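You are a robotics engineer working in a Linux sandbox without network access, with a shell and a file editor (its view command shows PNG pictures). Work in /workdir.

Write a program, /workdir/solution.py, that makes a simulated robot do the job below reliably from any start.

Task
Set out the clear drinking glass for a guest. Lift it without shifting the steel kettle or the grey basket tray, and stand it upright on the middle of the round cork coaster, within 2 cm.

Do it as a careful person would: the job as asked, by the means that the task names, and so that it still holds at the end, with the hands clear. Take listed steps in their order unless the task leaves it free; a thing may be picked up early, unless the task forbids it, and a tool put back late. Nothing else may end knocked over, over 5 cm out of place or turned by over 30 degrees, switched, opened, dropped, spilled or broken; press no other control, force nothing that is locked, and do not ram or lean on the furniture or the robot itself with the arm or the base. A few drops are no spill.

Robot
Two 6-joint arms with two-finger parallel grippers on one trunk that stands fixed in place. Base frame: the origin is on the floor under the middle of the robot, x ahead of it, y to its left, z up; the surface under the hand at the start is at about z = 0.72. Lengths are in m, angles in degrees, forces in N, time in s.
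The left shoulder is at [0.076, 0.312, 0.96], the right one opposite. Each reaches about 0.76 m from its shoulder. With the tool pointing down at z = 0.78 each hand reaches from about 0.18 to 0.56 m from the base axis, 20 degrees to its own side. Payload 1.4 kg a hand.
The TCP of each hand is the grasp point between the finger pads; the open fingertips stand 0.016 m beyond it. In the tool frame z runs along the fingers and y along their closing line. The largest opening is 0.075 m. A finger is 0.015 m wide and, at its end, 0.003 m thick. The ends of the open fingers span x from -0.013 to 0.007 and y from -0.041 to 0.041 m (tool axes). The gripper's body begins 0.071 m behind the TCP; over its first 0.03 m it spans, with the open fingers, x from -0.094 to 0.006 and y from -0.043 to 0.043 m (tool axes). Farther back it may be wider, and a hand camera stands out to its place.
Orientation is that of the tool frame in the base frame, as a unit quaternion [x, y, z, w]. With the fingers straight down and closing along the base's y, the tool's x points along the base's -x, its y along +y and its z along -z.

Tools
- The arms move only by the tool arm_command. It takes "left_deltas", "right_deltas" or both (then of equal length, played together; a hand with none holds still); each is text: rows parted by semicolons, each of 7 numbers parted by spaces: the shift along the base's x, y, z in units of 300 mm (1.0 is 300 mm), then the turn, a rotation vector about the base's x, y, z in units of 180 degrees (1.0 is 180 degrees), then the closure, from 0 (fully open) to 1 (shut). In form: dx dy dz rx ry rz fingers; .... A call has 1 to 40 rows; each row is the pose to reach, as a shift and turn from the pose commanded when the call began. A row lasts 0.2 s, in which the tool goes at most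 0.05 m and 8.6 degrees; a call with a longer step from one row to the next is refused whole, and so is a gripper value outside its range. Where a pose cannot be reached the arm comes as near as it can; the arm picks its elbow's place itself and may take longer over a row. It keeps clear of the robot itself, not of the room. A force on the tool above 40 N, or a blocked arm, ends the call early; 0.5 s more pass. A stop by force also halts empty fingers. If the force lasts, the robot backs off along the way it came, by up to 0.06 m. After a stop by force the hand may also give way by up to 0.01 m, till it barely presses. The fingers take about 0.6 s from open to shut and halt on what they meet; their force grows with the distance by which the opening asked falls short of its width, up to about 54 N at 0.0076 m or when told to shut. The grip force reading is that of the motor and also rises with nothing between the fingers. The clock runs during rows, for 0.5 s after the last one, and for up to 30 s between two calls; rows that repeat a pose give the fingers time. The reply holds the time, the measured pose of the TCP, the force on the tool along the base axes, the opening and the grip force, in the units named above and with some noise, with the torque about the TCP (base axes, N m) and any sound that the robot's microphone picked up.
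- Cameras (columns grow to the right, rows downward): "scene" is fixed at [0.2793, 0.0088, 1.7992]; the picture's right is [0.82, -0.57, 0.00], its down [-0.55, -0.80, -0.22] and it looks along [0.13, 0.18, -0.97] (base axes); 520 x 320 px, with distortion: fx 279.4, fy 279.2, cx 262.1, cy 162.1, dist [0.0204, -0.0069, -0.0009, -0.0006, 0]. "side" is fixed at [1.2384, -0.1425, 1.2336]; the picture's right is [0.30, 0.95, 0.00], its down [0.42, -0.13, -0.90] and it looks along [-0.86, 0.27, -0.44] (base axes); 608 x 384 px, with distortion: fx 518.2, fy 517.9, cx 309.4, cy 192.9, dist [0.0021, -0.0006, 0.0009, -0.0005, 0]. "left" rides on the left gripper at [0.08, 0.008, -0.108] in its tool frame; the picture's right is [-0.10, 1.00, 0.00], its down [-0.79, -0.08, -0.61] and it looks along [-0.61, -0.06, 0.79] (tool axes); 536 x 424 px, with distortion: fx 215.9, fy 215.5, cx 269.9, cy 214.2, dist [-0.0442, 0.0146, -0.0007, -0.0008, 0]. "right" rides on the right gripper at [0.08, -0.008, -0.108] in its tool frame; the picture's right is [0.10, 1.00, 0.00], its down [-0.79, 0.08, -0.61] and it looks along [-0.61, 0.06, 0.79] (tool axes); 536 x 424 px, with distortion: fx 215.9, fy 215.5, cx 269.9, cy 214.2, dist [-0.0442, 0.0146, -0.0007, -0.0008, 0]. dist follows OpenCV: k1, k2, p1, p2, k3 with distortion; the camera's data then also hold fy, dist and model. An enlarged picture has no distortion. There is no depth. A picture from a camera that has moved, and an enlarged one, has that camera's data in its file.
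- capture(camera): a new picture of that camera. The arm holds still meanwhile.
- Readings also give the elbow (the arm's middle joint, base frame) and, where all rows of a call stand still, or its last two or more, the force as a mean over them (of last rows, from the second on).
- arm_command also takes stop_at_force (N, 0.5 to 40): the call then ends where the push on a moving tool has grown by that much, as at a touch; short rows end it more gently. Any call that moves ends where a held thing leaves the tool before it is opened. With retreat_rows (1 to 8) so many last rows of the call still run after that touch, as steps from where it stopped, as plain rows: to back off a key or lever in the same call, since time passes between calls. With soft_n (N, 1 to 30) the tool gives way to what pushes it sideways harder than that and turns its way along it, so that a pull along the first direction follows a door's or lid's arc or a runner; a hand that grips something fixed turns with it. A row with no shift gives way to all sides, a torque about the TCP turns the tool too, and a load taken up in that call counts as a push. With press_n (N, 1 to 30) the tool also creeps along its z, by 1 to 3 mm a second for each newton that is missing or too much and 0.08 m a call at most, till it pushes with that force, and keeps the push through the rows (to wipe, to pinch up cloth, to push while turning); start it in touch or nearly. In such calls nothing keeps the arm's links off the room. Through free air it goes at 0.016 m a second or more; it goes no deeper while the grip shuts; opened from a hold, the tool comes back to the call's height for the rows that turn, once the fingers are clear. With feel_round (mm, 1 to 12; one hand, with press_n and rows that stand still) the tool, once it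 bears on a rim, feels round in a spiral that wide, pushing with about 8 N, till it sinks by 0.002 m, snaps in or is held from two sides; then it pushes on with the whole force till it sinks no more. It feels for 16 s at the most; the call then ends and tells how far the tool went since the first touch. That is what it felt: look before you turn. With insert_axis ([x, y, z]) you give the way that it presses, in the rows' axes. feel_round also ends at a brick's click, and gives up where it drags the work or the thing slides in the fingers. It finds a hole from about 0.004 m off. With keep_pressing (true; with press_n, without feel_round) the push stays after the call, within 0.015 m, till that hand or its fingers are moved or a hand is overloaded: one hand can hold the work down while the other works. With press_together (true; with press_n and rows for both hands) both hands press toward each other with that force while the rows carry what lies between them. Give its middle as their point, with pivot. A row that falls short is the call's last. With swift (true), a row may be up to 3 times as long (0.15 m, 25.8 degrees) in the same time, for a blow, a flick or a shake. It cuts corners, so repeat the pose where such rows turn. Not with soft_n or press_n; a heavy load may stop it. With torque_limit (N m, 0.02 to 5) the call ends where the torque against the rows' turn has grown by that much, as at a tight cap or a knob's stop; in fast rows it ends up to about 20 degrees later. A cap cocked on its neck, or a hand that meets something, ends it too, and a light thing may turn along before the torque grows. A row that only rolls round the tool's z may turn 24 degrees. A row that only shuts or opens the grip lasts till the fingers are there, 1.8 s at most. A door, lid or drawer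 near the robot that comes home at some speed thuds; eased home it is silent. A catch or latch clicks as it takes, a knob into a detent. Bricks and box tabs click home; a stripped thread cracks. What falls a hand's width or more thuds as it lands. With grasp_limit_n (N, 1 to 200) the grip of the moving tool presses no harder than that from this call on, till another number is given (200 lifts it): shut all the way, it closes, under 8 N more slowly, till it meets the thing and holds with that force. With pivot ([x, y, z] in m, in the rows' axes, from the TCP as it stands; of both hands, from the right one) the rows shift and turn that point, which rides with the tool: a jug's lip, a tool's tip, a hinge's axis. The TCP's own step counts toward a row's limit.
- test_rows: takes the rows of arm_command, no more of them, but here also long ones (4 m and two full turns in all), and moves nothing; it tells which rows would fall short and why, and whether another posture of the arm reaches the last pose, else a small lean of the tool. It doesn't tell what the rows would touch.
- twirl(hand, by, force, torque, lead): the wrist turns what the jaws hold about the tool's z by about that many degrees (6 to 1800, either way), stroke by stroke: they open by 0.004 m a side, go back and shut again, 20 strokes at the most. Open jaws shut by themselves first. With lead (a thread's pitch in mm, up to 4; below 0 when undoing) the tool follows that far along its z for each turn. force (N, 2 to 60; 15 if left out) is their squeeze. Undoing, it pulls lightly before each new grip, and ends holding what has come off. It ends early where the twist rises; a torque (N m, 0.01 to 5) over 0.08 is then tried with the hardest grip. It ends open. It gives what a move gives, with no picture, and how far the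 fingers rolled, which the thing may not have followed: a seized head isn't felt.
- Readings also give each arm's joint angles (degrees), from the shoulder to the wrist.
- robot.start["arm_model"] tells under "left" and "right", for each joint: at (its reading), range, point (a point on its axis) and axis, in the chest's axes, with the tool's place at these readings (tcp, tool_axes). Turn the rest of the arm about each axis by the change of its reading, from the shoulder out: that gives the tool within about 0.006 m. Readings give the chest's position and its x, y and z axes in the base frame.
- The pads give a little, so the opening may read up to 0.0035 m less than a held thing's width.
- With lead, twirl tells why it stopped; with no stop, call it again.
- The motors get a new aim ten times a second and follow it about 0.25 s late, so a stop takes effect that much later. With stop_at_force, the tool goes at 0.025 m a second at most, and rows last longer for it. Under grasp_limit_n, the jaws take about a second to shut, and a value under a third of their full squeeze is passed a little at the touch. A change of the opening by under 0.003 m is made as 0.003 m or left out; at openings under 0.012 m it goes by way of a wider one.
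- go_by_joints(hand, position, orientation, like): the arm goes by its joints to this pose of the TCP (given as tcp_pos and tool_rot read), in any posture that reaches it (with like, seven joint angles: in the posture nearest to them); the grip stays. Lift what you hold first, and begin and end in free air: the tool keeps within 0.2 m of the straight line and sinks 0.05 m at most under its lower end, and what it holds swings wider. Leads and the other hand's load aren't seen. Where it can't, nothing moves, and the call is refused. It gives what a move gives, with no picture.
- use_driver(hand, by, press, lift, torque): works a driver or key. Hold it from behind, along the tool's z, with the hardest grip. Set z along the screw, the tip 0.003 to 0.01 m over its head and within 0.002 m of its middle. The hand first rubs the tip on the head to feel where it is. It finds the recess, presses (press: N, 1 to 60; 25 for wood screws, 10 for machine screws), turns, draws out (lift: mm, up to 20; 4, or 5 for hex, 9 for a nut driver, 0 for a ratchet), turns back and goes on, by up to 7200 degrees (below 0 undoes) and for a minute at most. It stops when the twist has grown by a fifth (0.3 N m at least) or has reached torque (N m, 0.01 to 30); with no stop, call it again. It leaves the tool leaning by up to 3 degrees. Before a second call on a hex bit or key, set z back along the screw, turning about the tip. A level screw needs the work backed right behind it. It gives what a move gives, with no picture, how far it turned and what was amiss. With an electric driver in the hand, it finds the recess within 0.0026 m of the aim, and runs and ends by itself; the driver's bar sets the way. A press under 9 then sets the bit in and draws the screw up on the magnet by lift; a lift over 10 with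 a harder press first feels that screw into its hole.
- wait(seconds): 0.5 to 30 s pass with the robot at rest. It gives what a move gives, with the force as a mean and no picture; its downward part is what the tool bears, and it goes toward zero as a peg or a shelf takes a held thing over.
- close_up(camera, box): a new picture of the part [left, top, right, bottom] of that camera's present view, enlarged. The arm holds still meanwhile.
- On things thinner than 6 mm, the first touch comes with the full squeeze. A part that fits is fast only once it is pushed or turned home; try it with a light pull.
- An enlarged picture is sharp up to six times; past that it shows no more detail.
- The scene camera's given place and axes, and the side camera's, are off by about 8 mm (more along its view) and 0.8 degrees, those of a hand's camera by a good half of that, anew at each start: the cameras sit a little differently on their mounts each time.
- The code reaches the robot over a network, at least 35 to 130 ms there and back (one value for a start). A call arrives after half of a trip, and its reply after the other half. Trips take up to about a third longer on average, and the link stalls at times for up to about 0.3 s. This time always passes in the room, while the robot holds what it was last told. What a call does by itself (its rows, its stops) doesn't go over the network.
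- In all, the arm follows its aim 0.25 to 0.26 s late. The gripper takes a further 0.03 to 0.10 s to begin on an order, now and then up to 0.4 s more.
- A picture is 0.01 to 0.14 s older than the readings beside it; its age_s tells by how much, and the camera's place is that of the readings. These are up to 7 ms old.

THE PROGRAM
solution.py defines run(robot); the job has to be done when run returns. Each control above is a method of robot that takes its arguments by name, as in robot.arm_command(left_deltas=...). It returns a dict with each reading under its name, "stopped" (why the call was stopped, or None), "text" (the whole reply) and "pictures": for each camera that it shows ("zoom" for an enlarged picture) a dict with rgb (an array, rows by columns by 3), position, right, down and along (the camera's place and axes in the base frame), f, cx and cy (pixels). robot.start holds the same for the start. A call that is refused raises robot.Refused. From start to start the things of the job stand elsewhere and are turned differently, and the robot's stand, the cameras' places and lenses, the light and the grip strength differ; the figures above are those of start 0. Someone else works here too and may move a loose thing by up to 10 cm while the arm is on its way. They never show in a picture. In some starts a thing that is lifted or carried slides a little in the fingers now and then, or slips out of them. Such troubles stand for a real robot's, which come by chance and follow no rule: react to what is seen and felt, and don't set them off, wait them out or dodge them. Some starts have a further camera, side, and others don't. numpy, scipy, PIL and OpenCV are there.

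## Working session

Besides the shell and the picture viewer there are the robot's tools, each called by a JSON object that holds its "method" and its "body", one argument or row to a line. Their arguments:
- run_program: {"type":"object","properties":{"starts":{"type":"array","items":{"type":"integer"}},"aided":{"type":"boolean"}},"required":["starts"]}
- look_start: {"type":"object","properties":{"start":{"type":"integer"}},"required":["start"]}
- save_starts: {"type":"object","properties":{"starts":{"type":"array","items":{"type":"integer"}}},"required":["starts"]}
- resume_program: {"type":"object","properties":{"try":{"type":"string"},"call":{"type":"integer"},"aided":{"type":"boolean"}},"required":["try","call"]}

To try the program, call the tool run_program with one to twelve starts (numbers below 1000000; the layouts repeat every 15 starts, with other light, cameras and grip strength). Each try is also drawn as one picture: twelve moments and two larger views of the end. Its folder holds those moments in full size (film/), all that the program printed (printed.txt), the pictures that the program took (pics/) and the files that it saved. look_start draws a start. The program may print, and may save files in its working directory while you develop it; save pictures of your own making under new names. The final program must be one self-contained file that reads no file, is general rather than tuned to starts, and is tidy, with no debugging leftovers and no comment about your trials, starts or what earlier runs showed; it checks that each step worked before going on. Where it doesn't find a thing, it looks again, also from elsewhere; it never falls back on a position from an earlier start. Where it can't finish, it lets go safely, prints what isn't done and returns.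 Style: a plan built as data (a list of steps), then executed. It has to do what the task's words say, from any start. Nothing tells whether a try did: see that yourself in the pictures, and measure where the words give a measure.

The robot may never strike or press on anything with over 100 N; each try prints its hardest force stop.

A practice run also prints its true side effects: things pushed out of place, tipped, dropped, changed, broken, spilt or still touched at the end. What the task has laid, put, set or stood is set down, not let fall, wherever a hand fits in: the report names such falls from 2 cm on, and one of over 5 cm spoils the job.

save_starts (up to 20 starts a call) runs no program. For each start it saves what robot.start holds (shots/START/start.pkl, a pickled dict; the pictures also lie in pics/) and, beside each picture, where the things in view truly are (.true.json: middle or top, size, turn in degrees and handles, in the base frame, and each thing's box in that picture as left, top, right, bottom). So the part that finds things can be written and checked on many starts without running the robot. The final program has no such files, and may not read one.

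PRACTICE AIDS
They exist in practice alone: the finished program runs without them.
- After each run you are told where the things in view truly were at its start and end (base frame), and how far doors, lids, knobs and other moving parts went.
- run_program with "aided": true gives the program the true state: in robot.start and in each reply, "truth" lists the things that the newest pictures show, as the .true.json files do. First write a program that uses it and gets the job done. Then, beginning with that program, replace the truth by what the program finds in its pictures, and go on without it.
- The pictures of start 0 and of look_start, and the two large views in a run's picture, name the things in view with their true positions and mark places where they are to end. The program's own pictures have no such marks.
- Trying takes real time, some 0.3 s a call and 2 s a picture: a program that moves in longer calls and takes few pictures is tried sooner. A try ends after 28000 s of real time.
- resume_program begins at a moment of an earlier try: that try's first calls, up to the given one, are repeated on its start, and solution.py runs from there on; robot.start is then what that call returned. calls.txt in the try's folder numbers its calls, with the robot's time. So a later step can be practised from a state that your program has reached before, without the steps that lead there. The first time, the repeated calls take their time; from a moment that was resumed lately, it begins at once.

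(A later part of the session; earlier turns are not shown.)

View /workdir/view/scene.png

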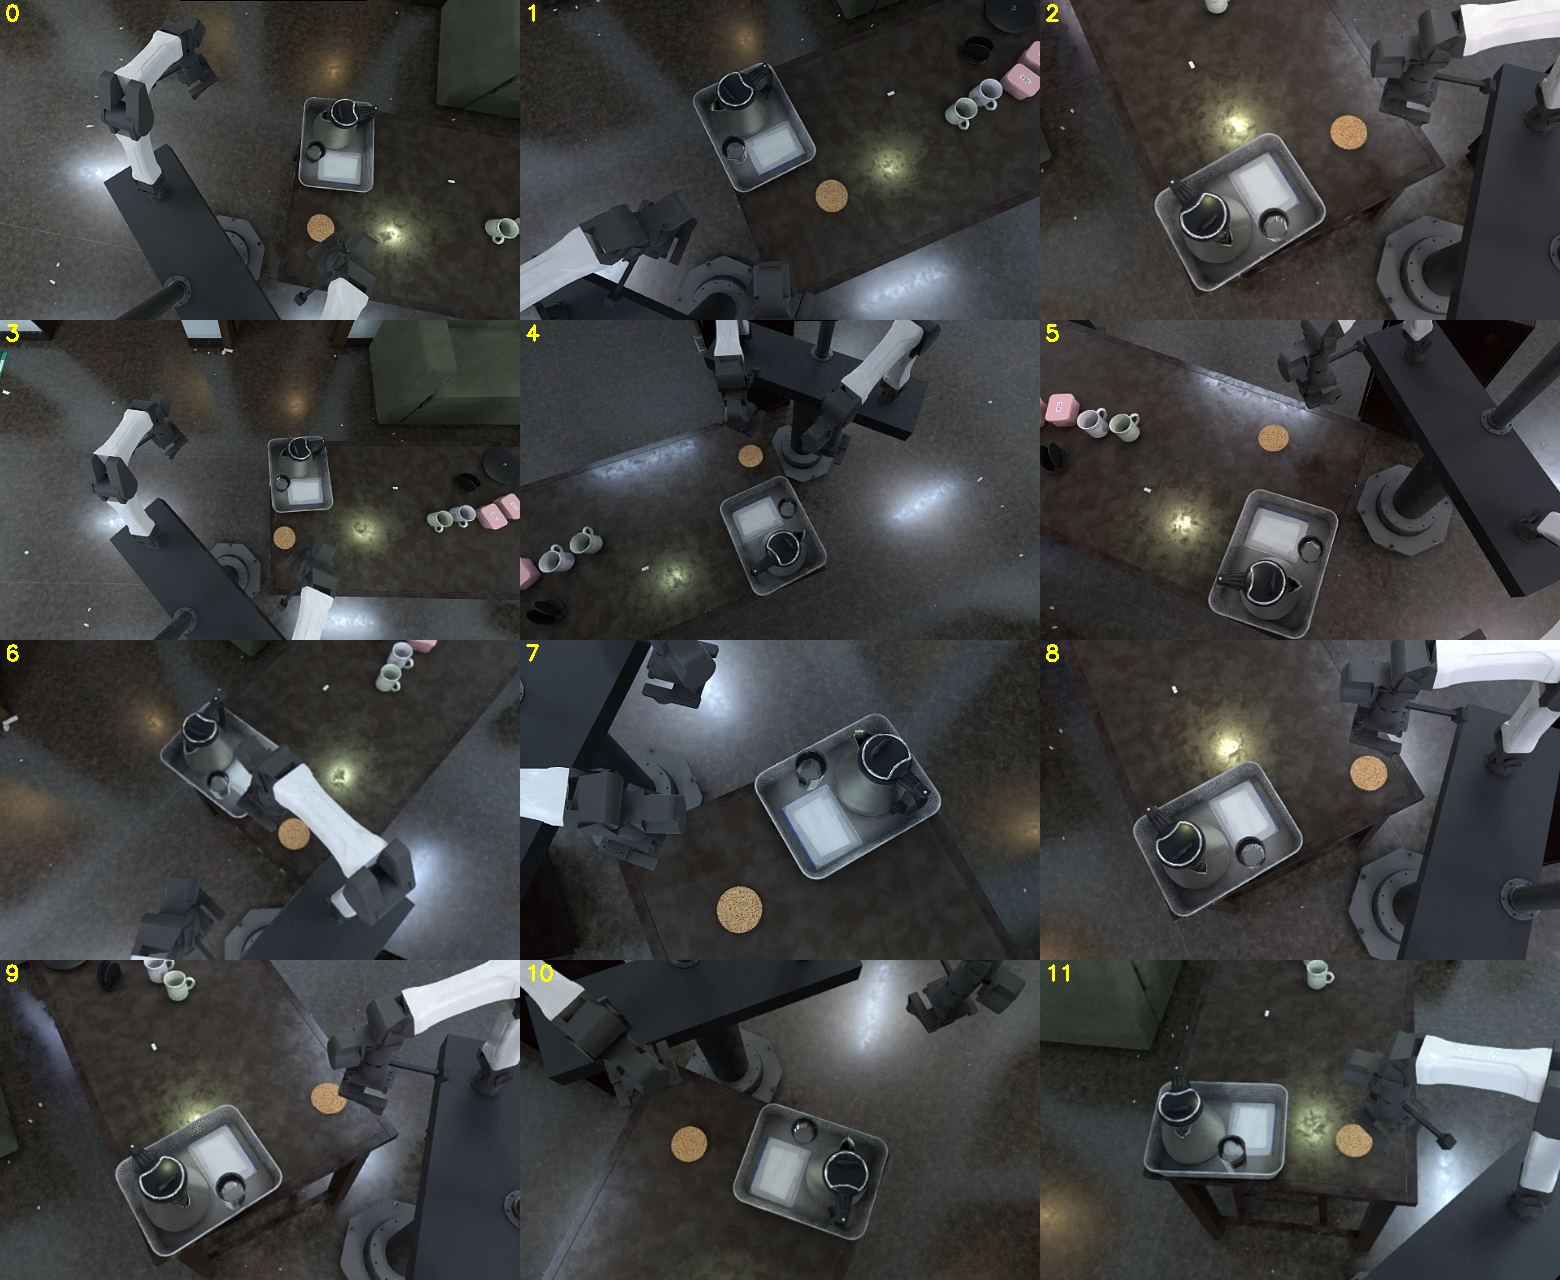

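View /workdir/view/side.png

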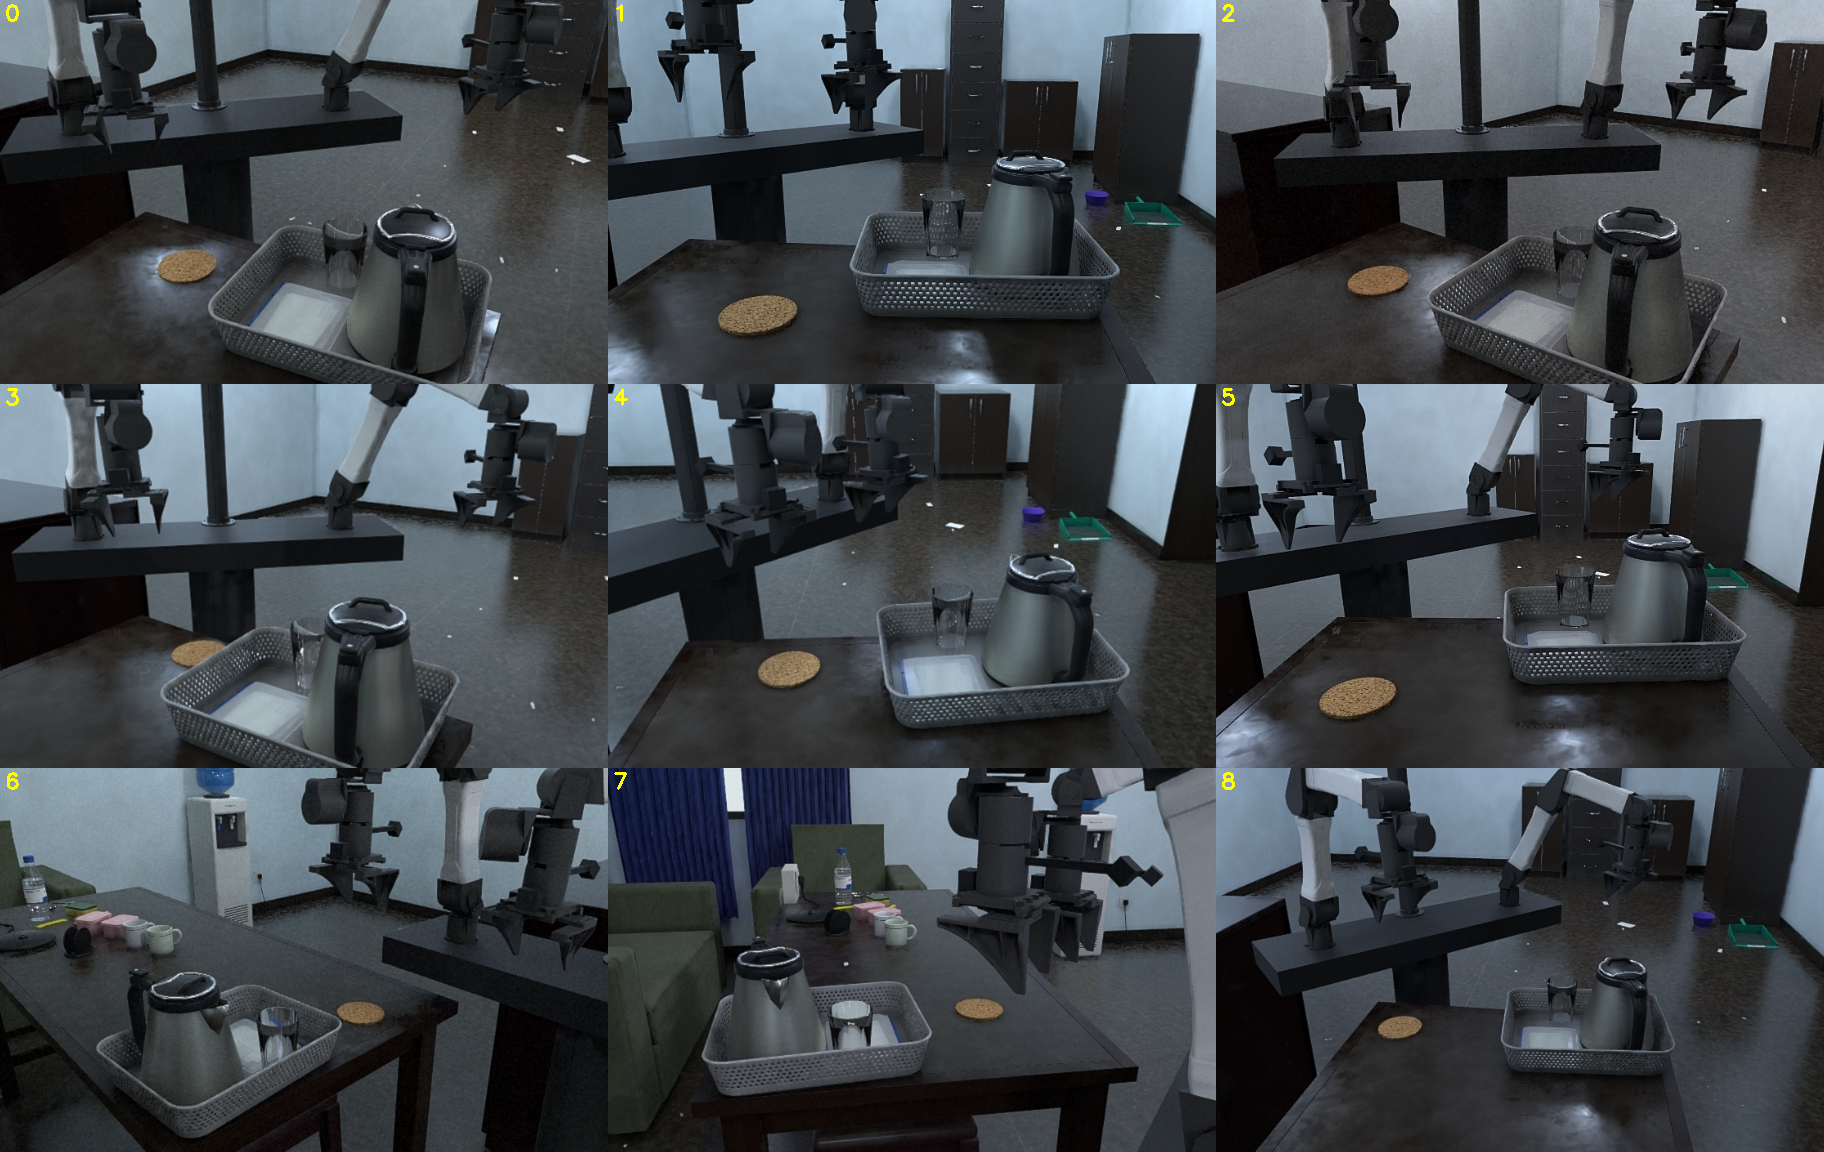

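View /workdir/view/right.png

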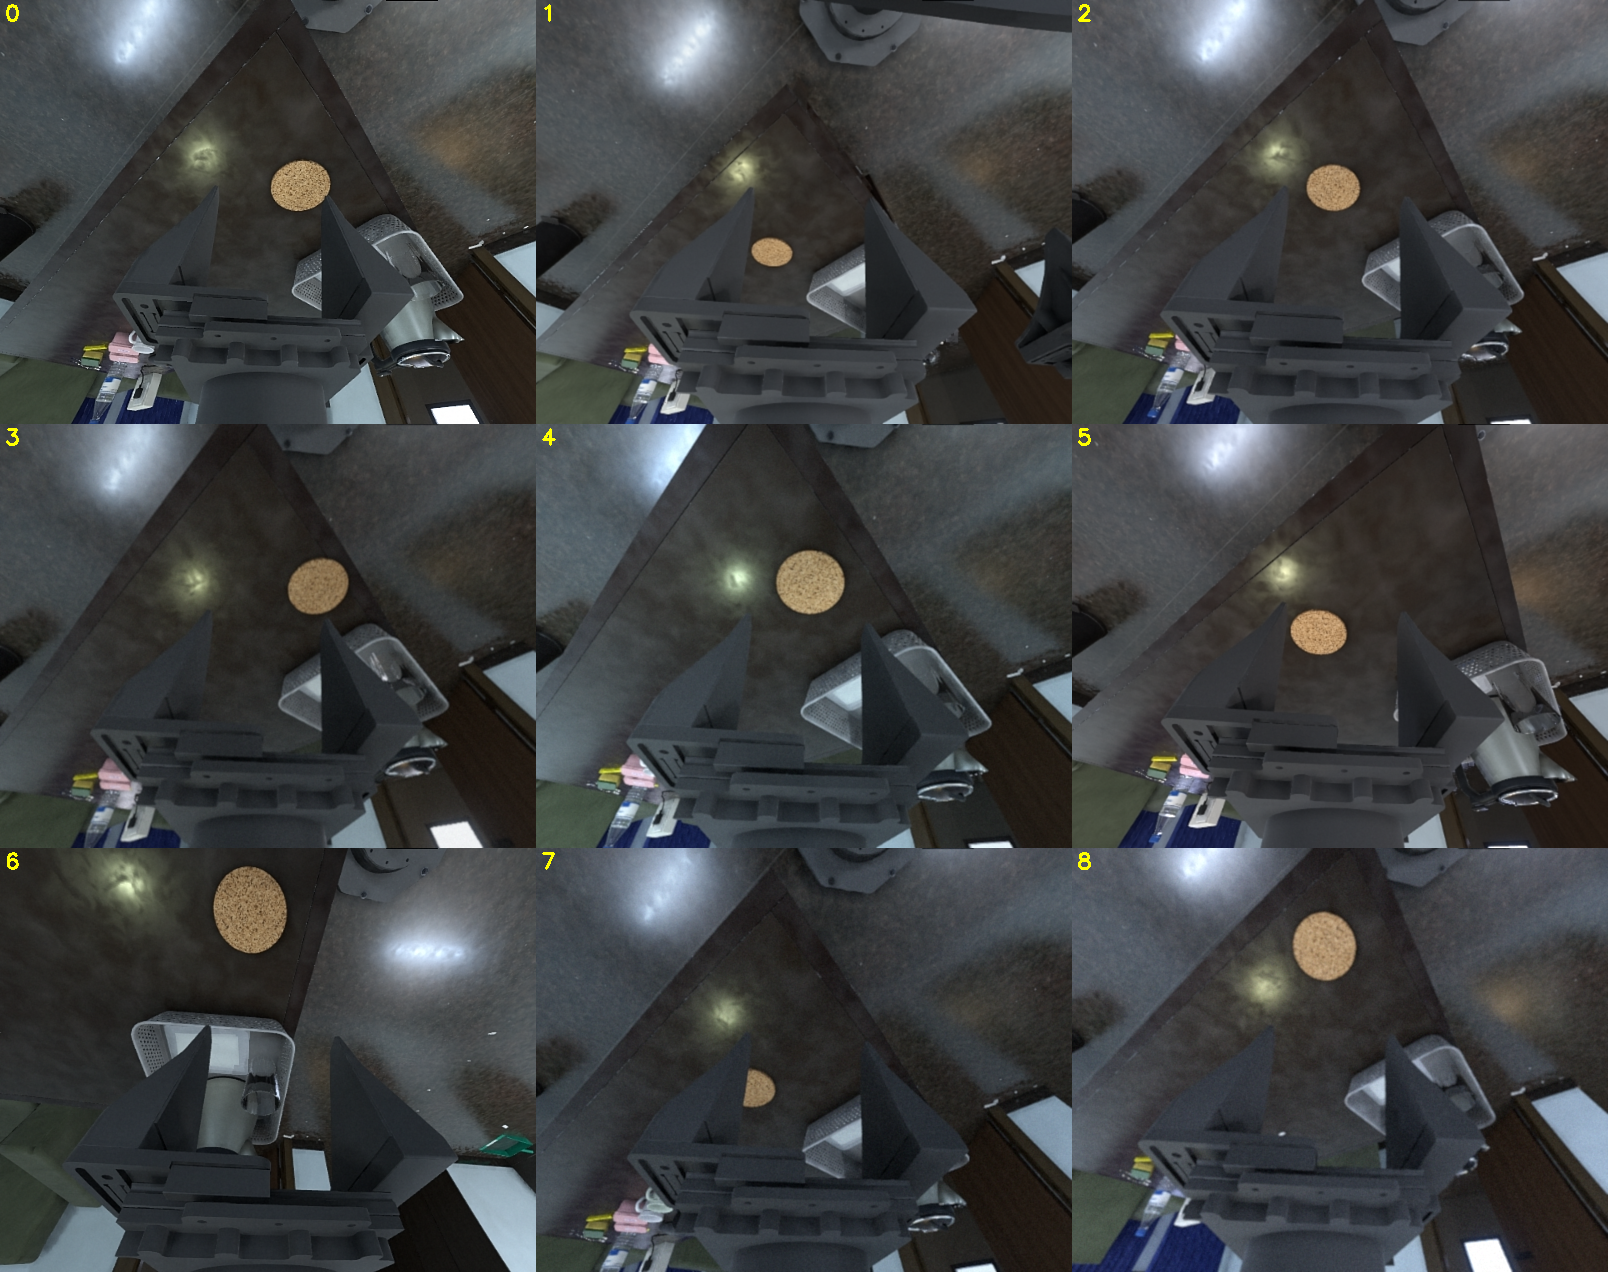

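```bash
cd /workdir; cat > solution.py <<'E'
import numpy as np, cv2, pickle
def proj(p,P):
    d=np.asarray(P)-p['position']
    z=d@p['along']
    return np.array([p['cx']+p['f']*(d@p['right'])/z,p['cy']+p['f']*(d@p['down'])/z]),z
def run(robot):
    s=robot.start
    print(s.keys())
    T={o['name']:o for o in s['truth']} if isinstance(s['truth'],list) else s['truth']
    g=np.array(T['drinking glass']['centre'])
    for cam in ('scene','side'):
        p=s['pictures'][cam]
        for P,r in ((g,0.09),(g,0.25),(np.array(s['right_tcp_pos'])+[0,0,0.08],0.16)):
            uv,z=proj(p,P); h=r*p['f']/z
            try:
                o=robot.close_up(camera=cam,box=[int(uv[0]-h),int(uv[1]-h),int(uv[0]+h),int(uv[1]+h)])
                print({k:(v if k!='rgb' else v.shape) for k,v in o['pictures']['zoom'].items()}, o['t'])
            except robot.Refused as e: print('refused',e)
    o=robot.arm_command(right_deltas='0 0 0.1 0 -0.04 0 0;0 0 0.2 0 -0.08 0 0')
    print(o['text']); print(o.keys(), o['pictures'].keys())
    o=robot.test_rows(right_deltas='0.6 0.9 -0.3 0 -0.2 0.2 0')
    print(o['text']); print(o.keys())
    o=robot.wait(seconds=0.5)
    print(o['text']); print(o.keys())
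    o=robot.capture(camera='right')
    print(o['text']); print(o.keys())
E
```

```text
(no output)
```

{"method": "run_program", "body": {
  "starts": [1],
  "aided": true
}}

```text
start 1: the program crashed; ended at 0 s after 1 calls; force stops 0; side effects: none; picture: runs/002_start1/film.png
truly, at the start (base frame, m): drinking glass middle [0.624, 0.086, 0.777], turned -35.0 degrees; coaster top [0.617, -0.234, 0.726], turned 101.0 degrees; steel kettle middle [0.779, 0.118, 0.814], turned -28.0 degrees; left zip lip middle [0.604, -0.019, 0.726], turned -41.0 degrees; coaster middle [0.617, -0.234, 0.723], turned 101.0 degrees; middle zip lip middle [0.649, -0.058, 0.726], turned -41.0 degrees; kettle lid middle [0.762, 0.127, 0.899], turned to -0.0 degrees (shut 0.0, open 82.0); clear zip bag middle [0.69, -0.01, 0.729]; paper napkin middle [0.688, -0.009, 0.724], its own corners [[0.619, -0.001, 0.724], [0.711, -0.075, 0.724], [0.757, -0.018, 0.724], [0.665, 0.056, 0.724]], 100% lying open; paper napkin middle [0.688, -0.014, 0.725], its own corners [[0.619, -0.008, 0.724], [0.713, -0.079, 0.725], [0.758, -0.02, 0.725], [0.664, 0.051, 0.725]], 100% lying open
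truly, at the end (base frame, m): drinking glass middle [0.624, 0.086, 0.777], turned -35.0 degrees; coaster top [0.617, -0.234, 0.726], turned 101.0 degrees; steel kettle middle [0.779, 0.118, 0.814], turned -28.0 degrees; left zip lip middle [0.604, -0.019, 0.726], turned -41.0 degrees; left bag zip middle [0.604, -0.019, 0.724], turned -41.0 degrees; coaster middle [0.617, -0.234, 0.723], turned 101.0 degrees; middle zip lip middle [0.649, -0.058, 0.726], turned -41.0 degrees; middle bag zip middle [0.649, -0.058, 0.724], turned -41.0 degrees; kettle lid middle [0.762, 0.127, 0.899], turned to -0.0 degrees (shut 0.0, open 82.0); clear zip bag middle [0.69, -0.01, 0.729]; paper napkin middle [0.688, -0.009, 0.724], its own corners [[0.619, -0.001, 0.724], [0.711, -0.075, 0.724], [0.757, -0.018, 0.724], [0.665, 0.056, 0.724]], 100% lying open; paper napkin middle [0.688, -0.014, 0.725], its own corners [[0.619, -0.008, 0.724], [0.713, -0.079, 0.725], [0.758, -0.02, 0.725], [0.664, 0.051, 0.725]], 100% lying open
truly, parts that move: kettle lid turns from 0 (shut) to 82 (open) degrees: -0 at the start, -0 to -0 on the way, -0 at the end
dict_keys(['stopped', 'text', 't', 'left_tcp_pos', 'left_tool_rot', 'left_force', 'left_ft_torque', 'left_width', 'left_grip_force', 'left_joint angles', 'left_elbow', 'right_tcp_pos', 'right_tool_rot', 'right_force', 'right_ft_torque', 'right_width', 'right_grip_force', 'right_joint angles', 'right_elbow', 'chest position', 'chest axes', 'truth', 'pictures', 'arm_model'])
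Traceback (most recent call last):
  File "solution.py", line 17, in run
    print({k:(v if k!='rgb' else v.shape) for k,v in o['pictures']['zoom'].items()}, o['t'])
                                                                                     ~^^^^^
KeyError: 't'
```

```bash
cd /workdir; sed -i "s/, o\['t'\])/, o.keys())/" solution.py
```

```text
(no output)
```

{"method": "run_program", "body": {
  "starts": [1],
  "aided": true
}}

```text
start 1: the program ran to its end; ended at 3 s after 10 calls; force stops 0; side effects: none; picture: runs/003_start1/film.png
truly, at the start (base frame, m): drinking glass middle [0.624, 0.086, 0.777], turned -35.0 degrees; coaster top [0.617, -0.234, 0.726], turned 101.0 degrees; steel kettle middle [0.779, 0.118, 0.814], turned -28.0 degrees; left zip lip middle [0.604, -0.019, 0.726], turned -41.0 degrees; coaster middle [0.617, -0.234, 0.723], turned 101.0 degrees; middle zip lip middle [0.649, -0.058, 0.726], turned -41.0 degrees; kettle lid middle [0.762, 0.127, 0.899], turned to -0.0 degrees (shut 0.0, open 82.0); clear zip bag middle [0.69, -0.01, 0.729]; paper napkin middle [0.688, -0.009, 0.724], its own corners [[0.619, -0.001, 0.724], [0.711, -0.075, 0.724], [0.757, -0.018, 0.724], [0.665, 0.056, 0.724]], 100% lying open; paper napkin middle [0.688, -0.014, 0.725], its own corners [[0.619, -0.008, 0.724], [0.713, -0.079, 0.725], [0.758, -0.02, 0.725], [0.664, 0.051, 0.725]], 100% lying open
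truly, at the end (base frame, m): drinking glass middle [0.624, 0.086, 0.777], turned -35.0 degrees; coaster top [0.617, -0.234, 0.726], turned 101.0 degrees; steel kettle middle [0.779, 0.118, 0.814], turned -28.0 degrees; left zip lip middle [0.604, -0.019, 0.726], turned -41.0 degrees; middle zip lip middle [0.649, -0.058, 0.726], turned -41.0 degrees; kettle lid middle [0.762, 0.127, 0.899], turned to -0.0 degrees (shut 0.0, open 82.0); clear zip bag middle [0.69, -0.01, 0.729]; paper napkin middle [0.688, -0.009, 0.724], its own corners [[0.619, -0.001, 0.724], [0.711, -0.075, 0.724], [0.757, -0.018, 0.724], [0.665, 0.056, 0.724]], 100% lying open; paper napkin middle [0.688, -0.014, 0.725], its own corners [[0.619, -0.008, 0.724], [0.713, -0.079, 0.725], [0.758, -0.02, 0.725], [0.664, 0.051, 0.725]], 100% lying open
truly, parts that move: kettle lid turns from 0 (shut) to 82 (open) degrees: -0 at the start, -0 to -0 on the way, -0 at the end
eft_width: 0.075
left_grip_force: 0.1
left_joint angles: [33.6, 19.9, 0.0, 85.8, 73.7, 89.6, 33.4]
left_elbow: [0.152, 0.2389, 1.2079]
right_tcp_pos: [0.2853, -0.1745, 1.0469]
right_tool_rot: [0.001, 0.992, 0.004, 0.123]
right_force: [0.7, -1.3, -1.7]
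right_ft_torque: [0.08, -0.04, 0.06]
right_width: 0.075
right_grip_force: 0.0
right_joint angles: [28.6, -4.3, 0.0, 92.5, 79.2, 96.3, 28.0]
right_elbow: [0.0599, -0.3003, 1.2231]
right joints allow a turn about the tool's z of: [90.0, -160.0]
chest position: [0.0001, 0.0, 0.9598]
chest axes: [[1.0, 0.0, 0.0], [0.0, 1.0, 0.0], [0.0, 0.0, 1.0]]
dict_keys(['stopped', 'text', 't', 'left_tcp_pos', 'left_tool_rot', 'left_force', 'left_ft_torque', 'left_width', 'left_grip_force', 'left_joint angles', 'left_elbow', 'right_tcp_pos', 'right_tool_rot', 'right_force', 'right_ft_torque', 'right_width', 'right_grip_force', 'right_joint angles', 'right_elbow', "right joints allow a turn about the tool's z of", 'chest position', 'chest axes', 'truth', 'pictures']) dict_keys([])
right hand would fall short: row 1 (row 1: the arm would meet the other arm; short by 0.162 m and 25.0 degrees; no clear posture reaches the last pose from here)
dict_keys(['stopped', 'text', 'right hand would fall short', 'truth', 'pictures'])
t: 2.8
left_tcp_pos: [0.319, 0.0974, 0.959]
left_tool_rot: [0.002, 1.0, -0.006, 0.002]
left_force: [0.6, -0.3, -0.4]
left_mean force: [-0.08, 0.06, 0.05]
left_ft_torque: [-0.01, -0.02, 0.0]
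left_width: 0.075
left_grip_force: 0.0
left_joint angles: [33.6, 19.9, 0.0, 85.8, 73.7, 89.6, 33.4]
left_elbow: [0.152, 0.2389, 1.2079]
right_tcp_pos: [0.2853, -0.1746, 1.0469]
right_tool_rot: [0.001, 0.992, 0.004, 0.123]
right_force: [0.7, 0.0, -0.4]
right_mean force: [0.89, -0.42, -1.31]
right_ft_torque: [0.03, 0.04, 0.02]
right_width: 0.075
right_grip_force: 0.0
right_joint angles: [28.6, -4.4, 0.0, 92.5, 79.2, 96.3, 28.0]
right_elbow: [0.0599, -0.3003, 1.2231]
chest position: [0.0001, 0.0, 0.9598]
chest axes: [[1.0, 0.0, 0.0], [0.0, 1.0, 0.0], [0.0, 0.0, 1.0]]
dict_keys(['stopped', 'text', 't', 'left_tcp_pos', 'left_tool_rot', 'left_force', 'left_mean force', 'left_ft_torque', 'left_width', 'left_grip_force', 'left_joint angles', 'left_elbow', 'right_tcp_pos', 'right_tool_rot', 'right_force', 'right_mean force', 'right_ft_torque', 'right_width', 'right_grip_force', 'right_joint angles', 'right_elbow', 'chest position', 'chest axes', 'truth', 'pictures'])
taken
dict_keys(['stopped', 'text', 'taken', 'truth', 'pictures'])
```

```bash
cd /workdir; ls -R runs/003_start1 | head -70; head -c 5000 runs/003_start1/printed.txt; cat runs/003_start1/calls.txt; cat > dev/mont.py <<'E'
import sys,cv2,numpy as np
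out=sys.argv[1]; n=int(sys.argv[2]); W=int(sys.argv[3]); fs=sys.argv[4:]
ims=[]
for f in fs:
    im=cv2.imread(f); s=W/im.shape[1]
    im=cv2.resize(im,None,fx=s,fy=s,interpolation=cv2.INTER_AREA if s<1 else cv2.INTER_CUBIC)[:,:W]
    cv2.putText(im,'/'.join(f.split('/')[-3:]).replace('/pics','')[:-4],(3,14),0,0.45,(0,255,255),1)
    ims.append(im)
H=max(i.shape[0] for i in ims)
ims=[np.pad(i,((0,H-i.shape[0]),(0,W-i.shape[1]),(0,0))) for i in ims]
while len(ims)%n: ims.append(ims[0]*0)
cv2.imwrite(out,np.vstack([np.hstack(ims[i:i+n]) for i in range(0,len(ims),n)]))
E
python3 dev/mont.py view/m.png 3 600 runs/003_start1/pics/*zoom.png
```

```text
runs/003_start1:
calls.txt
film
film.png
pics
printed.txt
solution.py

runs/003_start1/film:
00_0s.png
01_0s.png
02_0s.png
03_0s.png
04_0s.png
05_0s.png
06_3s.png
07_3s.png
08_3s.png
09_3s.png
10_3s.png
11_3s.png

runs/003_start1/pics:
000_left.json
000_left.png
000_right.json
000_right.png
000_scene.json
000_scene.png
000_side.json
000_side.png
001_zoom.json
001_zoom.png
002_zoom.json
002_zoom.png
003_zoom.json
003_zoom.png
004_zoom.json
004_zoom.png
008_right.json
008_right.png
dict_keys(['stopped', 'text', 't', 'left_tcp_pos', 'left_tool_rot', 'left_force', 'left_ft_torque', 'left_width', 'left_grip_force', 'left_joint angles', 'left_elbow', 'right_tcp_pos', 'right_tool_rot', 'right_force', 'right_ft_torque', 'right_width', 'right_grip_force', 'right_joint angles', 'right_elbow', 'chest position', 'chest axes', 'truth', 'pictures', 'arm_model'])
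{'position': array([ 0.4694, -0.1317,  1.697 ]), 'right': array([ 0.37 , -0.929,  0.   ]), 'down': array([-0.9097, -0.3623, -0.2031]), 'along': array([ 0.1887,  0.0752, -0.9792]), 'f': 1688.3, 'cx': 518.4, 'cy': 223.3, 'age_s': 0.053, 'rgb': (321, 520, 3)} dict_keys(['stopped', 'text', '5.44 times; it has an f, cx and cy of its own', 'truth', 'pictures'])
{'position': array([ 0.4694, -0.1317,  1.697 ]), 'right': array([ 0.37 , -0.929,  0.   ]), 'down': array([-0.9097, -0.3623, -0.2031]), 'along': array([ 0.1887,  0.0752, -0.9792]), 'f': 608.0, 'cx': 353.5, 'cy': 181.9, 'age_s': 0.096, 'rgb': (321, 520, 3)} dict_keys(['stopped', 'text', '1.96 times; it has an f, cx and cy of its own', 'truth', 'pictures'])
refused 415 is not a number from 0 to 320
{'position': array([ 1.2279, -0.4723,  1.0559]), 'right': array([0.6379, 0.7701, 0.    ]), 'down': array([ 0.1993, -0.1651, -0.9659]), 'along': array([-0.7439,  0.6162, -0.2588]), 'f': 1858.6, 'cx': 208.5, 'cy': 71.4, 'age_s': 0.072, 'rgb': (384, 608, 3)} dict_keys(['stopped', 'text', '3.59 times; it has an f, cx and cy of its own', 'truth', 'pictures'])
{'position': array([ 1.2279, -0.4723,  1.0559]), 'right': array([0.6379, 0.7701, 0.    ]), 'down': array([ 0.1993, -0.1651, -0.9659]), 'along': array([-0.7439,  0.6162, -0.2588]), 'f': 665.4, 'cx': 270.3, 'cy': 148.9, 'age_s': 0.085, 'rgb': (384, 608, 3)} dict_keys(['stopped', 'text', '1.28 times; it has an f, cx and cy of its own', 'truth', 'pictures'])
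refused -2 is not a number from 0 to 608
t: 1.6
left_tcp_pos: [0.319, 0.0974, 0.959]
left_tool_rot: [0.002, 1.0, -0.006, 0.002]
left_force: [0.1, -0.1, -0.1]
left_ft_torque: [0.0, -0.05, -0.01]
left_width: 0.075
left_grip_force: 0.1
left_joint angles: [33.6, 19.9, 0.0, 85.8, 73.7, 89.6, 33.4]
left_elbow: [0.152, 0.2389, 1.2079]
right_tcp_pos: [0.2853, -0.1745, 1.0469]
right_tool_rot: [0.001, 0.992, 0.004, 0.123]
right_force: [0.7, -1.3, -1.7]
right_ft_torque: [0.08, -0.04, 0.06]
right_width: 0.075
right_grip_force: 0.0
right_joint angles: [28.6, -4.3, 0.0, 92.5, 79.2, 96.3, 28.0]
right_elbow: [0.0599, -0.3003, 1.2231]
right joints allow a turn about the tool's z of: [90.0, -160.0]
chest position: [0.0001, 0.0, 0.9598]
chest axes: [[1.0, 0.0, 0.0], [0.0, 1.0, 0.0], [0.0, 0.0, 1.0]]
dict_keys(['stopped', 'text', 't', 'left_tcp_pos', 'left_tool_rot', 'left_force', 'left_ft_torque', 'left_width', 'left_grip_force', 'left_joint angles', 'left_elbow', 'right_tcp_pos', 'right_tool_rot', 'right_force', 'right_ft_torque', 'right_width', 'right_grip_force', 'right_joint angles', 'right_elbow', "right joints allow a turn about the tool's z of", 'chest position', 'chest axes', 'truth', 'pictures']) dict_keys([])
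right hand would fall short: row 1 (row 1: the arm would meet the other arm; short by 0.162 m and 25.0 degrees; no clear posture reaches the last pose from here)
dict_keys(['stopped', 'text', 'right hand would fall short', 'truth', 'pictures'])
t: 2.8
left_tcp_pos: [0.319, 0.0974, 0.959]
left_tool_rot: [0.002, 1.0, -0.006, 0.002]
left_force: [0.6, -0.3, -0.4]
left_mean force: [-0.08, 0.06, 0.05]
left_ft_torque: [-0.01, -0.02, 0.0]
left_width: 0.075
left_grip_force: 0.0
left_joint angles: [33.6, 19.9, 0.0, 85.8, 73.7, 89.6, 33.4]
left_elbow: [0.152, 0.2389, 1.2079]
right_tcp_pos: [0.2853, -0.1746, 1.0469]
right_tool_rot: [0.001, 0.992, 0.004, 0.123]
right_force: [0.7, 0.0, -0.4]
right_mean force: [0.89, -0.42, -1.31]
right_ft_torque: [0.03, 0.04, 0.02]
right_width: 0.075
right_grip_force: 0.0
right_joint angles: [28.6, -4.4, 0.0, 92.5, 79.2, 96.3, 28.0]
right_elbow: [0.0599, -0.3003, 1.2231]
chest position: [0.0001, 0.0, 0.9598]
chest axes: [[1.0, 0.0, 0.0], [0.0, 1.0, 0.0], [0.0, 0.0, 1.0]]
dict_keys(['stopped', 'text', 't', 'left_tcp_pos', 'left_tool_rot', 'left_force', 'left_mean force', 'left_ft_torque', 'left_width', 'left_grip_force', 'left_joint angles', 'left_elbow', 'right_tcp_pos', 'right_tool_rot', 'right_force', 'right_mean force', 'right_ft_torque', 'right_width', 'right_grip_force', 'right_joint angles', 'right_elbow', 'chest position', 'chest axes', 'truth', 'pictures'])
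taken
dict_keys(['stopped', 'text', 'taken', 'truth', 'pictures'])
1 0.1 s close_up
2 0.2 s close_up
3 0.4 s close_up
4 0.5 s close_up
5 1.6 s arm_command
6 1.7 s test_rows
7 2.8 s wait
8 2.9 s capture
```

View /workdir/view/m.png

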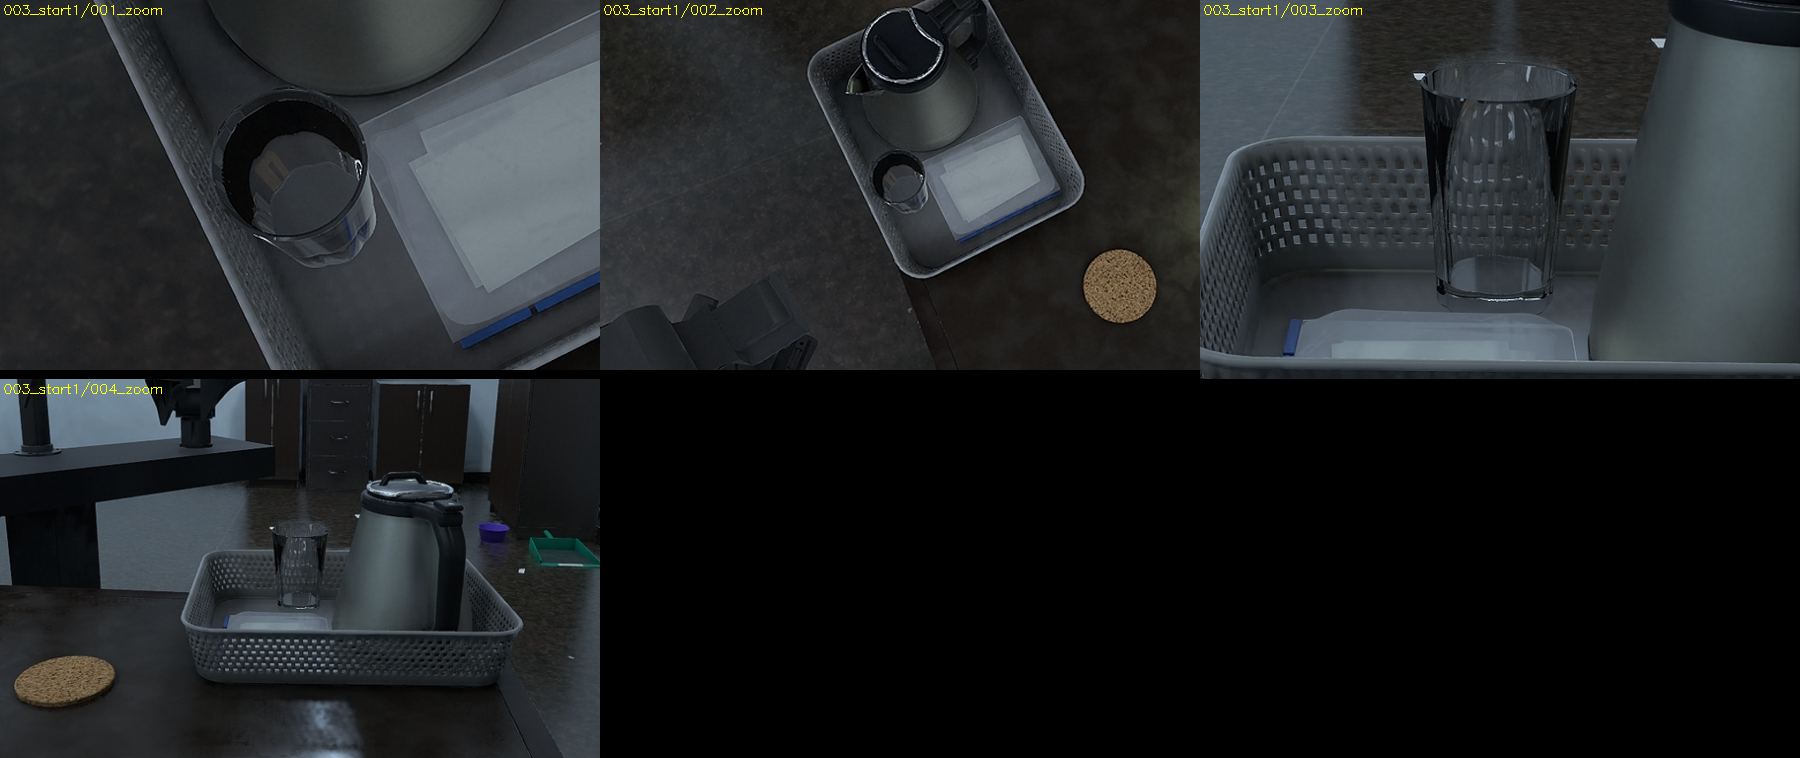

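```bash
cd /workdir; cat > dev/kin.py <<'E'
import numpy as np, pickle
from scipy.spatial.transform import Rotation as Rot
from scipy.optimize import least_squares
def fk(m,q,chest=np.array([0,0,0.96])):
    p=np.array(m['tcp']); R=np.array(m['tool_axes']).T
    for i in range(6,-1,-1):
        a=np.array(m['axis'][i])
        if not a.any(): continue
        r=Rot.from_rotvec(a/np.linalg.norm(a)*np.radians(q[i]-m['at'][i])).as_matrix()
        c=np.array(m['point'][i]); p=c+r@(p-c); R=r@R
    return p+chest,R
def toolR(yaw,pitch):
    return (Rot.from_euler('z',yaw,degrees=True)*Rot.from_euler('y',180-pitch,degrees=True)).as_matrix()
def ik(m,p,R,q0=None):
    idx=[0,1,3,4,5,6]
    rg=np.array(m['range'])[idx]
    q0=np.array(m['at'] if q0 is None else q0)
    def f(x):
        q=q0.copy(); q[idx]=x
        pp,RR=fk(m,q)
        return np.r_[(pp-p)*1000,Rot.from_matrix(RR@R.T).as_rotvec()*200]
    s=least_squares(f,np.clip(q0[idx],rg[:,0]+.1,rg[:,1]-.1),bounds=(rg[:,0],rg[:,1]),max_nfev=60)
    q=q0.copy(); q[idx]=s.x
    return q,np.linalg.norm(s.fun)
if __name__=='__main__':
    d=pickle.load(open('shots/0/start.pkl','rb'))
    for hand,base in (('right',(0.06,-0.3)),('left',(0.06,0.3))):
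        m=d['arm_model'][hand]
        print(hand, np.round(toolR(0,0),2).tolist())
        for z in (0.81,0.90):
          for pitch in (0,15,25,35,40,45,50,55,60):
            ok=[]
            q=None
            for r in np.arange(0.14,0.78,0.01):
                q,e=ik(m,np.array([base[0]+r,base[1],z]),toolR(0,pitch),q)
                if e<1: ok.append((round(r,2),np.round(q).tolist()))
            print(z,pitch,ok[0],ok[-1])
        break
E
python3 dev/kin.py
```

```text
right [[-1.0, 0.0, 0.0], [0.0, 1.0, 0.0], [-0.0, 0.0, -1.0]]
0.81 0 (np.float64(0.14), [0.0, -4.0, 0.0, 151.0, 33.0, 90.0, 0.0]) (np.float64(0.48), [-0.0, 73.0, 0.0, 28.0, 79.0, 90.0, -0.0])
0.81 15 (np.float64(0.14), [0.0, -23.0, 0.0, 163.0, 25.0, 90.0, 0.0]) (np.float64(0.54), [-0.0, 70.0, 0.0, 33.0, 62.0, 90.0, -0.0])
0.81 25 (np.float64(0.14), [0.0, -38.0, 0.0, 171.0, 22.0, 90.0, 0.0]) (np.float64(0.59), [-0.0, 78.0, 0.0, 19.0, 58.0, 90.0, -0.0])
0.81 35 (np.float64(0.17), [0.0, -39.0, 0.0, 175.0, 9.0, 90.0, 0.0]) (np.float64(0.63), [-0.0, 76.0, 0.0, 26.0, 43.0, 90.0, -0.0])
0.81 40 (np.float64(0.2), [0.0, -29.0, 0.0, 175.0, -6.0, 90.0, 0.0]) (np.float64(0.65), [-0.0, 77.0, 0.0, 27.0, 37.0, 90.0, -0.0])
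0.81 45 (np.float64(0.23), [0.0, -18.0, 0.0, 174.0, -21.0, 90.0, 0.0]) (np.float64(0.67), [-0.0, 79.0, 0.0, 25.0, 31.0, 90.0, -0.0])
0.81 50 (np.float64(0.25), [0.0, -10.0, 0.0, 175.0, -35.0, 90.0, 0.0]) (np.float64(0.69), [-0.0, 83.0, 0.0, 19.0, 28.0, 90.0, -0.0])
0.81 55 (np.float64(0.28), [0.0, 2.0, 0.0, 173.0, -51.0, 90.0, 0.0]) (np.float64(0.7), [-0.0, 78.0, 0.0, 33.0, 14.0, 90.0, -0.0])
0.81 60 (np.float64(0.29), [0.0, 11.0, 0.0, 175.0, -66.0, 90.0, 0.0]) (np.float64(0.72), [-0.0, 84.0, 0.0, 25.0, 12.0, 90.0, -0.0])
0.9 0 (np.float64(0.14), [0.0, -17.0, 0.0, 137.0, 60.0, 90.0, 0.0]) (np.float64(0.45), [-0.0, 59.0, 0.0, 35.0, 86.0, 90.0, -0.0])
0.9 15 (np.float64(0.14), [0.0, -35.0, 0.0, 146.0, 53.0, 90.0, 0.0]) (np.float64(0.52), [-0.0, 64.0, 0.0, 24.0, 77.0, 90.0, -0.0])
0.9 25 (np.float64(0.14), [0.0, -47.0, 0.0, 152.0, 51.0, 90.0, 0.0]) (np.float64(0.56), [-0.0, 61.0, 0.0, 32.0, 62.0, 90.0, -0.0])
0.9 35 (np.float64(0.14), [0.0, -61.0, 0.0, 157.0, 49.0, 90.0, 0.0]) (np.float64(0.61), [-0.0, 67.0, 0.0, 23.0, 55.0, 90.0, -0.0])
0.9 40 (np.float64(0.14), [0.0, -69.0, 0.0, 160.0, 49.0, 90.0, 0.0]) (np.float64(0.63), [-0.0, 66.0, 0.0, 28.0, 46.0, 90.0, -0.0])
0.9 45 (np.float64(0.14), [0.0, -77.0, 0.0, 162.0, 50.0, 90.0, 0.0]) (np.float64(0.65), [-0.0, 66.0, 0.0, 30.0, 39.0, 90.0, -0.0])
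0.9 50 (np.float64(0.14), [0.0, -86.0, 0.0, 164.0, 52.0, 90.0, 0.0]) (np.float64(0.67), [-0.0, 67.0, 0.0, 31.0, 32.0, 90.0, -0.0])
0.9 55 (np.float64(0.16), [0.0, -87.0, 0.0, 167.0, 44.0, 90.0, 0.0]) (np.float64(0.69), [-0.0, 69.0, 0.0, 30.0, 26.0, 90.0, -0.0])
0.9 60 (np.float64(0.18), [0.0, -87.0, 0.0, 171.0, 36.0, 90.0, 0.0]) (np.float64(0.71), [-0.0, 73.0, 0.0, 26.0, 21.0, 90.0, -0.0])
```

{"method": "save_starts", "body": {
  "starts": [20,21,22,23,24,25,26,27,28,29,30,31,32,33,34,35,36,37,38,39]
}}

```text
shots/20: start.pkl, pics/000_scene.true.json, pics/000_right.true.json, pics/000_left.true.json, pics/000_side.true.json
shots/21: start.pkl, pics/000_scene.true.json, pics/000_right.true.json, pics/000_left.true.json, pics/000_side.true.json
shots/22: start.pkl, pics/000_scene.true.json, pics/000_right.true.json, pics/000_left.true.json, pics/000_side.true.json
shots/23: start.pkl, pics/000_scene.true.json, pics/000_right.true.json, pics/000_left.true.json, pics/000_side.true.json
shots/24: start.pkl, pics/000_scene.true.json, pics/000_right.true.json, pics/000_left.true.json, pics/000_side.true.json
shots/25: start.pkl, pics/000_scene.true.json, pics/000_right.true.json, pics/000_left.true.json, pics/000_side.true.json
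shots/26: start.pkl, pics/000_scene.true.json, pics/000_right.true.json, pics/000_left.true.json, pics/000_side.true.json
shots/27: start.pkl, pics/000_scene.true.json, pics/000_right.true.json, pics/000_left.true.json, pics/000_side.true.json
shots/28: start.pkl, pics/000_scene.true.json, pics/000_right.true.json, pics/000_left.true.json, pics/000_side.true.json
shots/29: start.pkl, pics/000_scene.true.json, pics/000_right.true.json, pics/000_left.true.json, pics/000_side.true.json
shots/30: start.pkl, pics/000_scene.true.json, pics/000_right.true.json, pics/000_left.true.json, pics/000_side.true.json
shots/31: start.pkl, pics/000_scene.true.json, pics/000_right.true.json, pics/000_left.true.json, pics/000_side.true.json
shots/32: start.pkl, pics/000_scene.true.json, pics/000_right.true.json, pics/000_left.true.json, pics/000_side.true.json
shots/33: start.pkl, pics/000_scene.true.json, pics/000_right.true.json, pics/000_left.true.json, pics/000_side.true.json
shots/34: start.pkl, pics/000_scene.true.json, pics/000_right.true.json, pics/000_left.true.json, pics/000_side.true.json
shots/35: start.pkl, pics/000_scene.true.json, pics/000_right.true.json, pics/000_left.true.json, pics/000_side.true.json
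shots/36: start.pkl, pics/000_scene.true.json, pics/000_right.true.json, pics/000_left.true.json, pics/000_side.true.json
shots/37: start.pkl, pics/000_scene.true.json, pics/000_right.true.json, pics/000_left.true.json, pics/000_side.true.json
shots/38: start.pkl, pics/000_scene.true.json, pics/000_right.true.json, pics/000_left.true.json, pics/000_side.true.json
shots/39: start.pkl, pics/000_scene.true.json, pics/000_right.true.json, pics/000_left.true.json, pics/000_side.true.json
```

```bash
cd /workdir; cat > dev/lib0.py <<'E'
import numpy as np, cv2, pickle
from scipy.spatial.transform import Rotation as Rot
BASE={'left':np.array([0.06,0.3]),'right':np.array([0.06,-0.3])}
def proj(p,P):
    d=np.asarray(P)-p['position']
    z=d@p['along']
    return np.array([p['cx']+p['f']*(d@p['right'])/z,p['cy']+p['f']*(d@p['down'])/z]),z
def toolR(yaw,pitch):
    return Rot.from_euler('z',yaw,degrees=True)*Rot.from_euler('y',180-pitch,degrees=True)
class Bot:
    def __init__(s,robot):
        s.r=robot; s.s=dict(robot.start); s.pics=dict(robot.start['pictures']); s.grip={'left':0,'right':0}; s.log=[]
        s.T={}
        s.upd(robot.start)
    def upd(s,o):
        s.s.update({k:v for k,v in o.items() if k!='pictures'})
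        for t in o.get('truth',[]):
            if 'centre' in t: s.T[t['name']]=t
        return o
    def pose(s,h): return np.array(s.s[h+'_tcp_pos']),Rot.from_quat(s.s[h+'_tool_rot'])
    def rel(s,h,dp,dr=np.zeros(3),grip=None,step=0.04,hold=0,**kw):
        if grip is not None: s.grip[h]=grip
        n=int(max(1,np.ceil(np.linalg.norm(dp)/step),np.ceil(np.degrees(np.linalg.norm(dr))/7)))
        fr=list(np.arange(1,n+1)/n)+[1]*hold
        rows=';'.join(' '.join('%.5f'%x for x in [*(np.array(dp)*f/0.3),*(np.array(dr)*f/np.pi),s.grip[h]]) for f in fr)
        o=s.upd(s.r.arm_command(**{h+'_deltas':rows},**kw))
        if o['stopped']: print('STOP',o['stopped'])
        return o
    def go(s,h,p,R,**kw):
        p0,R0=s.pose(h)
        o=s.rel(h,p-p0,(R*R0.inv()).as_rotvec(),**kw)
        p1,R1=s.pose(h)
        print('go',h,np.round(p,3),'err mm',np.round((p1-p)*1000,1),'deg',np.round(np.degrees((R1*R.inv()).as_rotvec()),1),'F',s.s[h+'_force'],'q',s.s[h+'_joint angles'])
        return o
    def rec(s,tag,p):
        s.log.append(dict(tag=tag,pic=p,state={k:v for k,v in s.s.items() if k not in('text','truth','pictures')},T=dict(s.T)))
    def cap(s,cam,tag=''):
        o=s.upd(s.r.capture(camera=cam)); s.pics[cam]=o['pictures'][cam]; s.rec(tag+':'+cam,s.pics[cam]); return s.pics[cam]
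    def zoombox(s,cam,box,tag=''):
        H,W=s.pics[cam]['rgb'].shape[:2]
        box=[int(np.clip(v,0,m)) for v,m in zip(box,(W,H,W,H))]
        o=s.upd(s.r.close_up(camera=cam,box=box)); s.rec(tag+':zoom_'+cam,o['pictures']['zoom']); return o['pictures']['zoom']
    def zoom(s,cam,P,r,tag=''):
        p=s.pics[cam]; uv,z=proj(p,P); h=r*p['f']/z
        return s.zoombox(cam,[uv[0]-h,uv[1]-h,uv[0]+h,uv[1]+h],tag)
    def save(s): pickle.dump(s.log,open('log.pkl','wb'))
E
cat > dev/e1.py <<'E'
def run(robot):
    b=Bot(robot); h='left'
    g=np.array(b.T['drinking glass']['centre']); c=np.array(b.T['coaster']['centre'])
    d=g[:2]-BASE[h]; yaw=np.degrees(np.arctan2(d[1],d[0])); u=np.r_[d/np.linalg.norm(d),0]
    R=toolR(yaw,35)
    G=np.r_[g[:2],0.812]
    for i,(back,up) in enumerate([(0.12,0.12),(0.08,0.06),(0.0,0.06),(0.0,0.04),(0.06,0.02),(0.06,0.0)]):
        b.go(h,G-u*back+[0,0,up],R); b.go(h,G-u*back+[0,0,up],R)
        b.cap(h,str(i)); b.zoom(h,g+[0,0,0.02],0.07,str(i))
        b.zoom('side',b.pose(h)[0]+[0,0,0.03]-u*0.04,0.15,str(i))
    b.zoom('scene',b.pose(h)[0]-u*0.04,0.15,str(i))
    b.save()
E
cat dev/lib0.py dev/e1.py > solution.py
```

```text
(no output)
```

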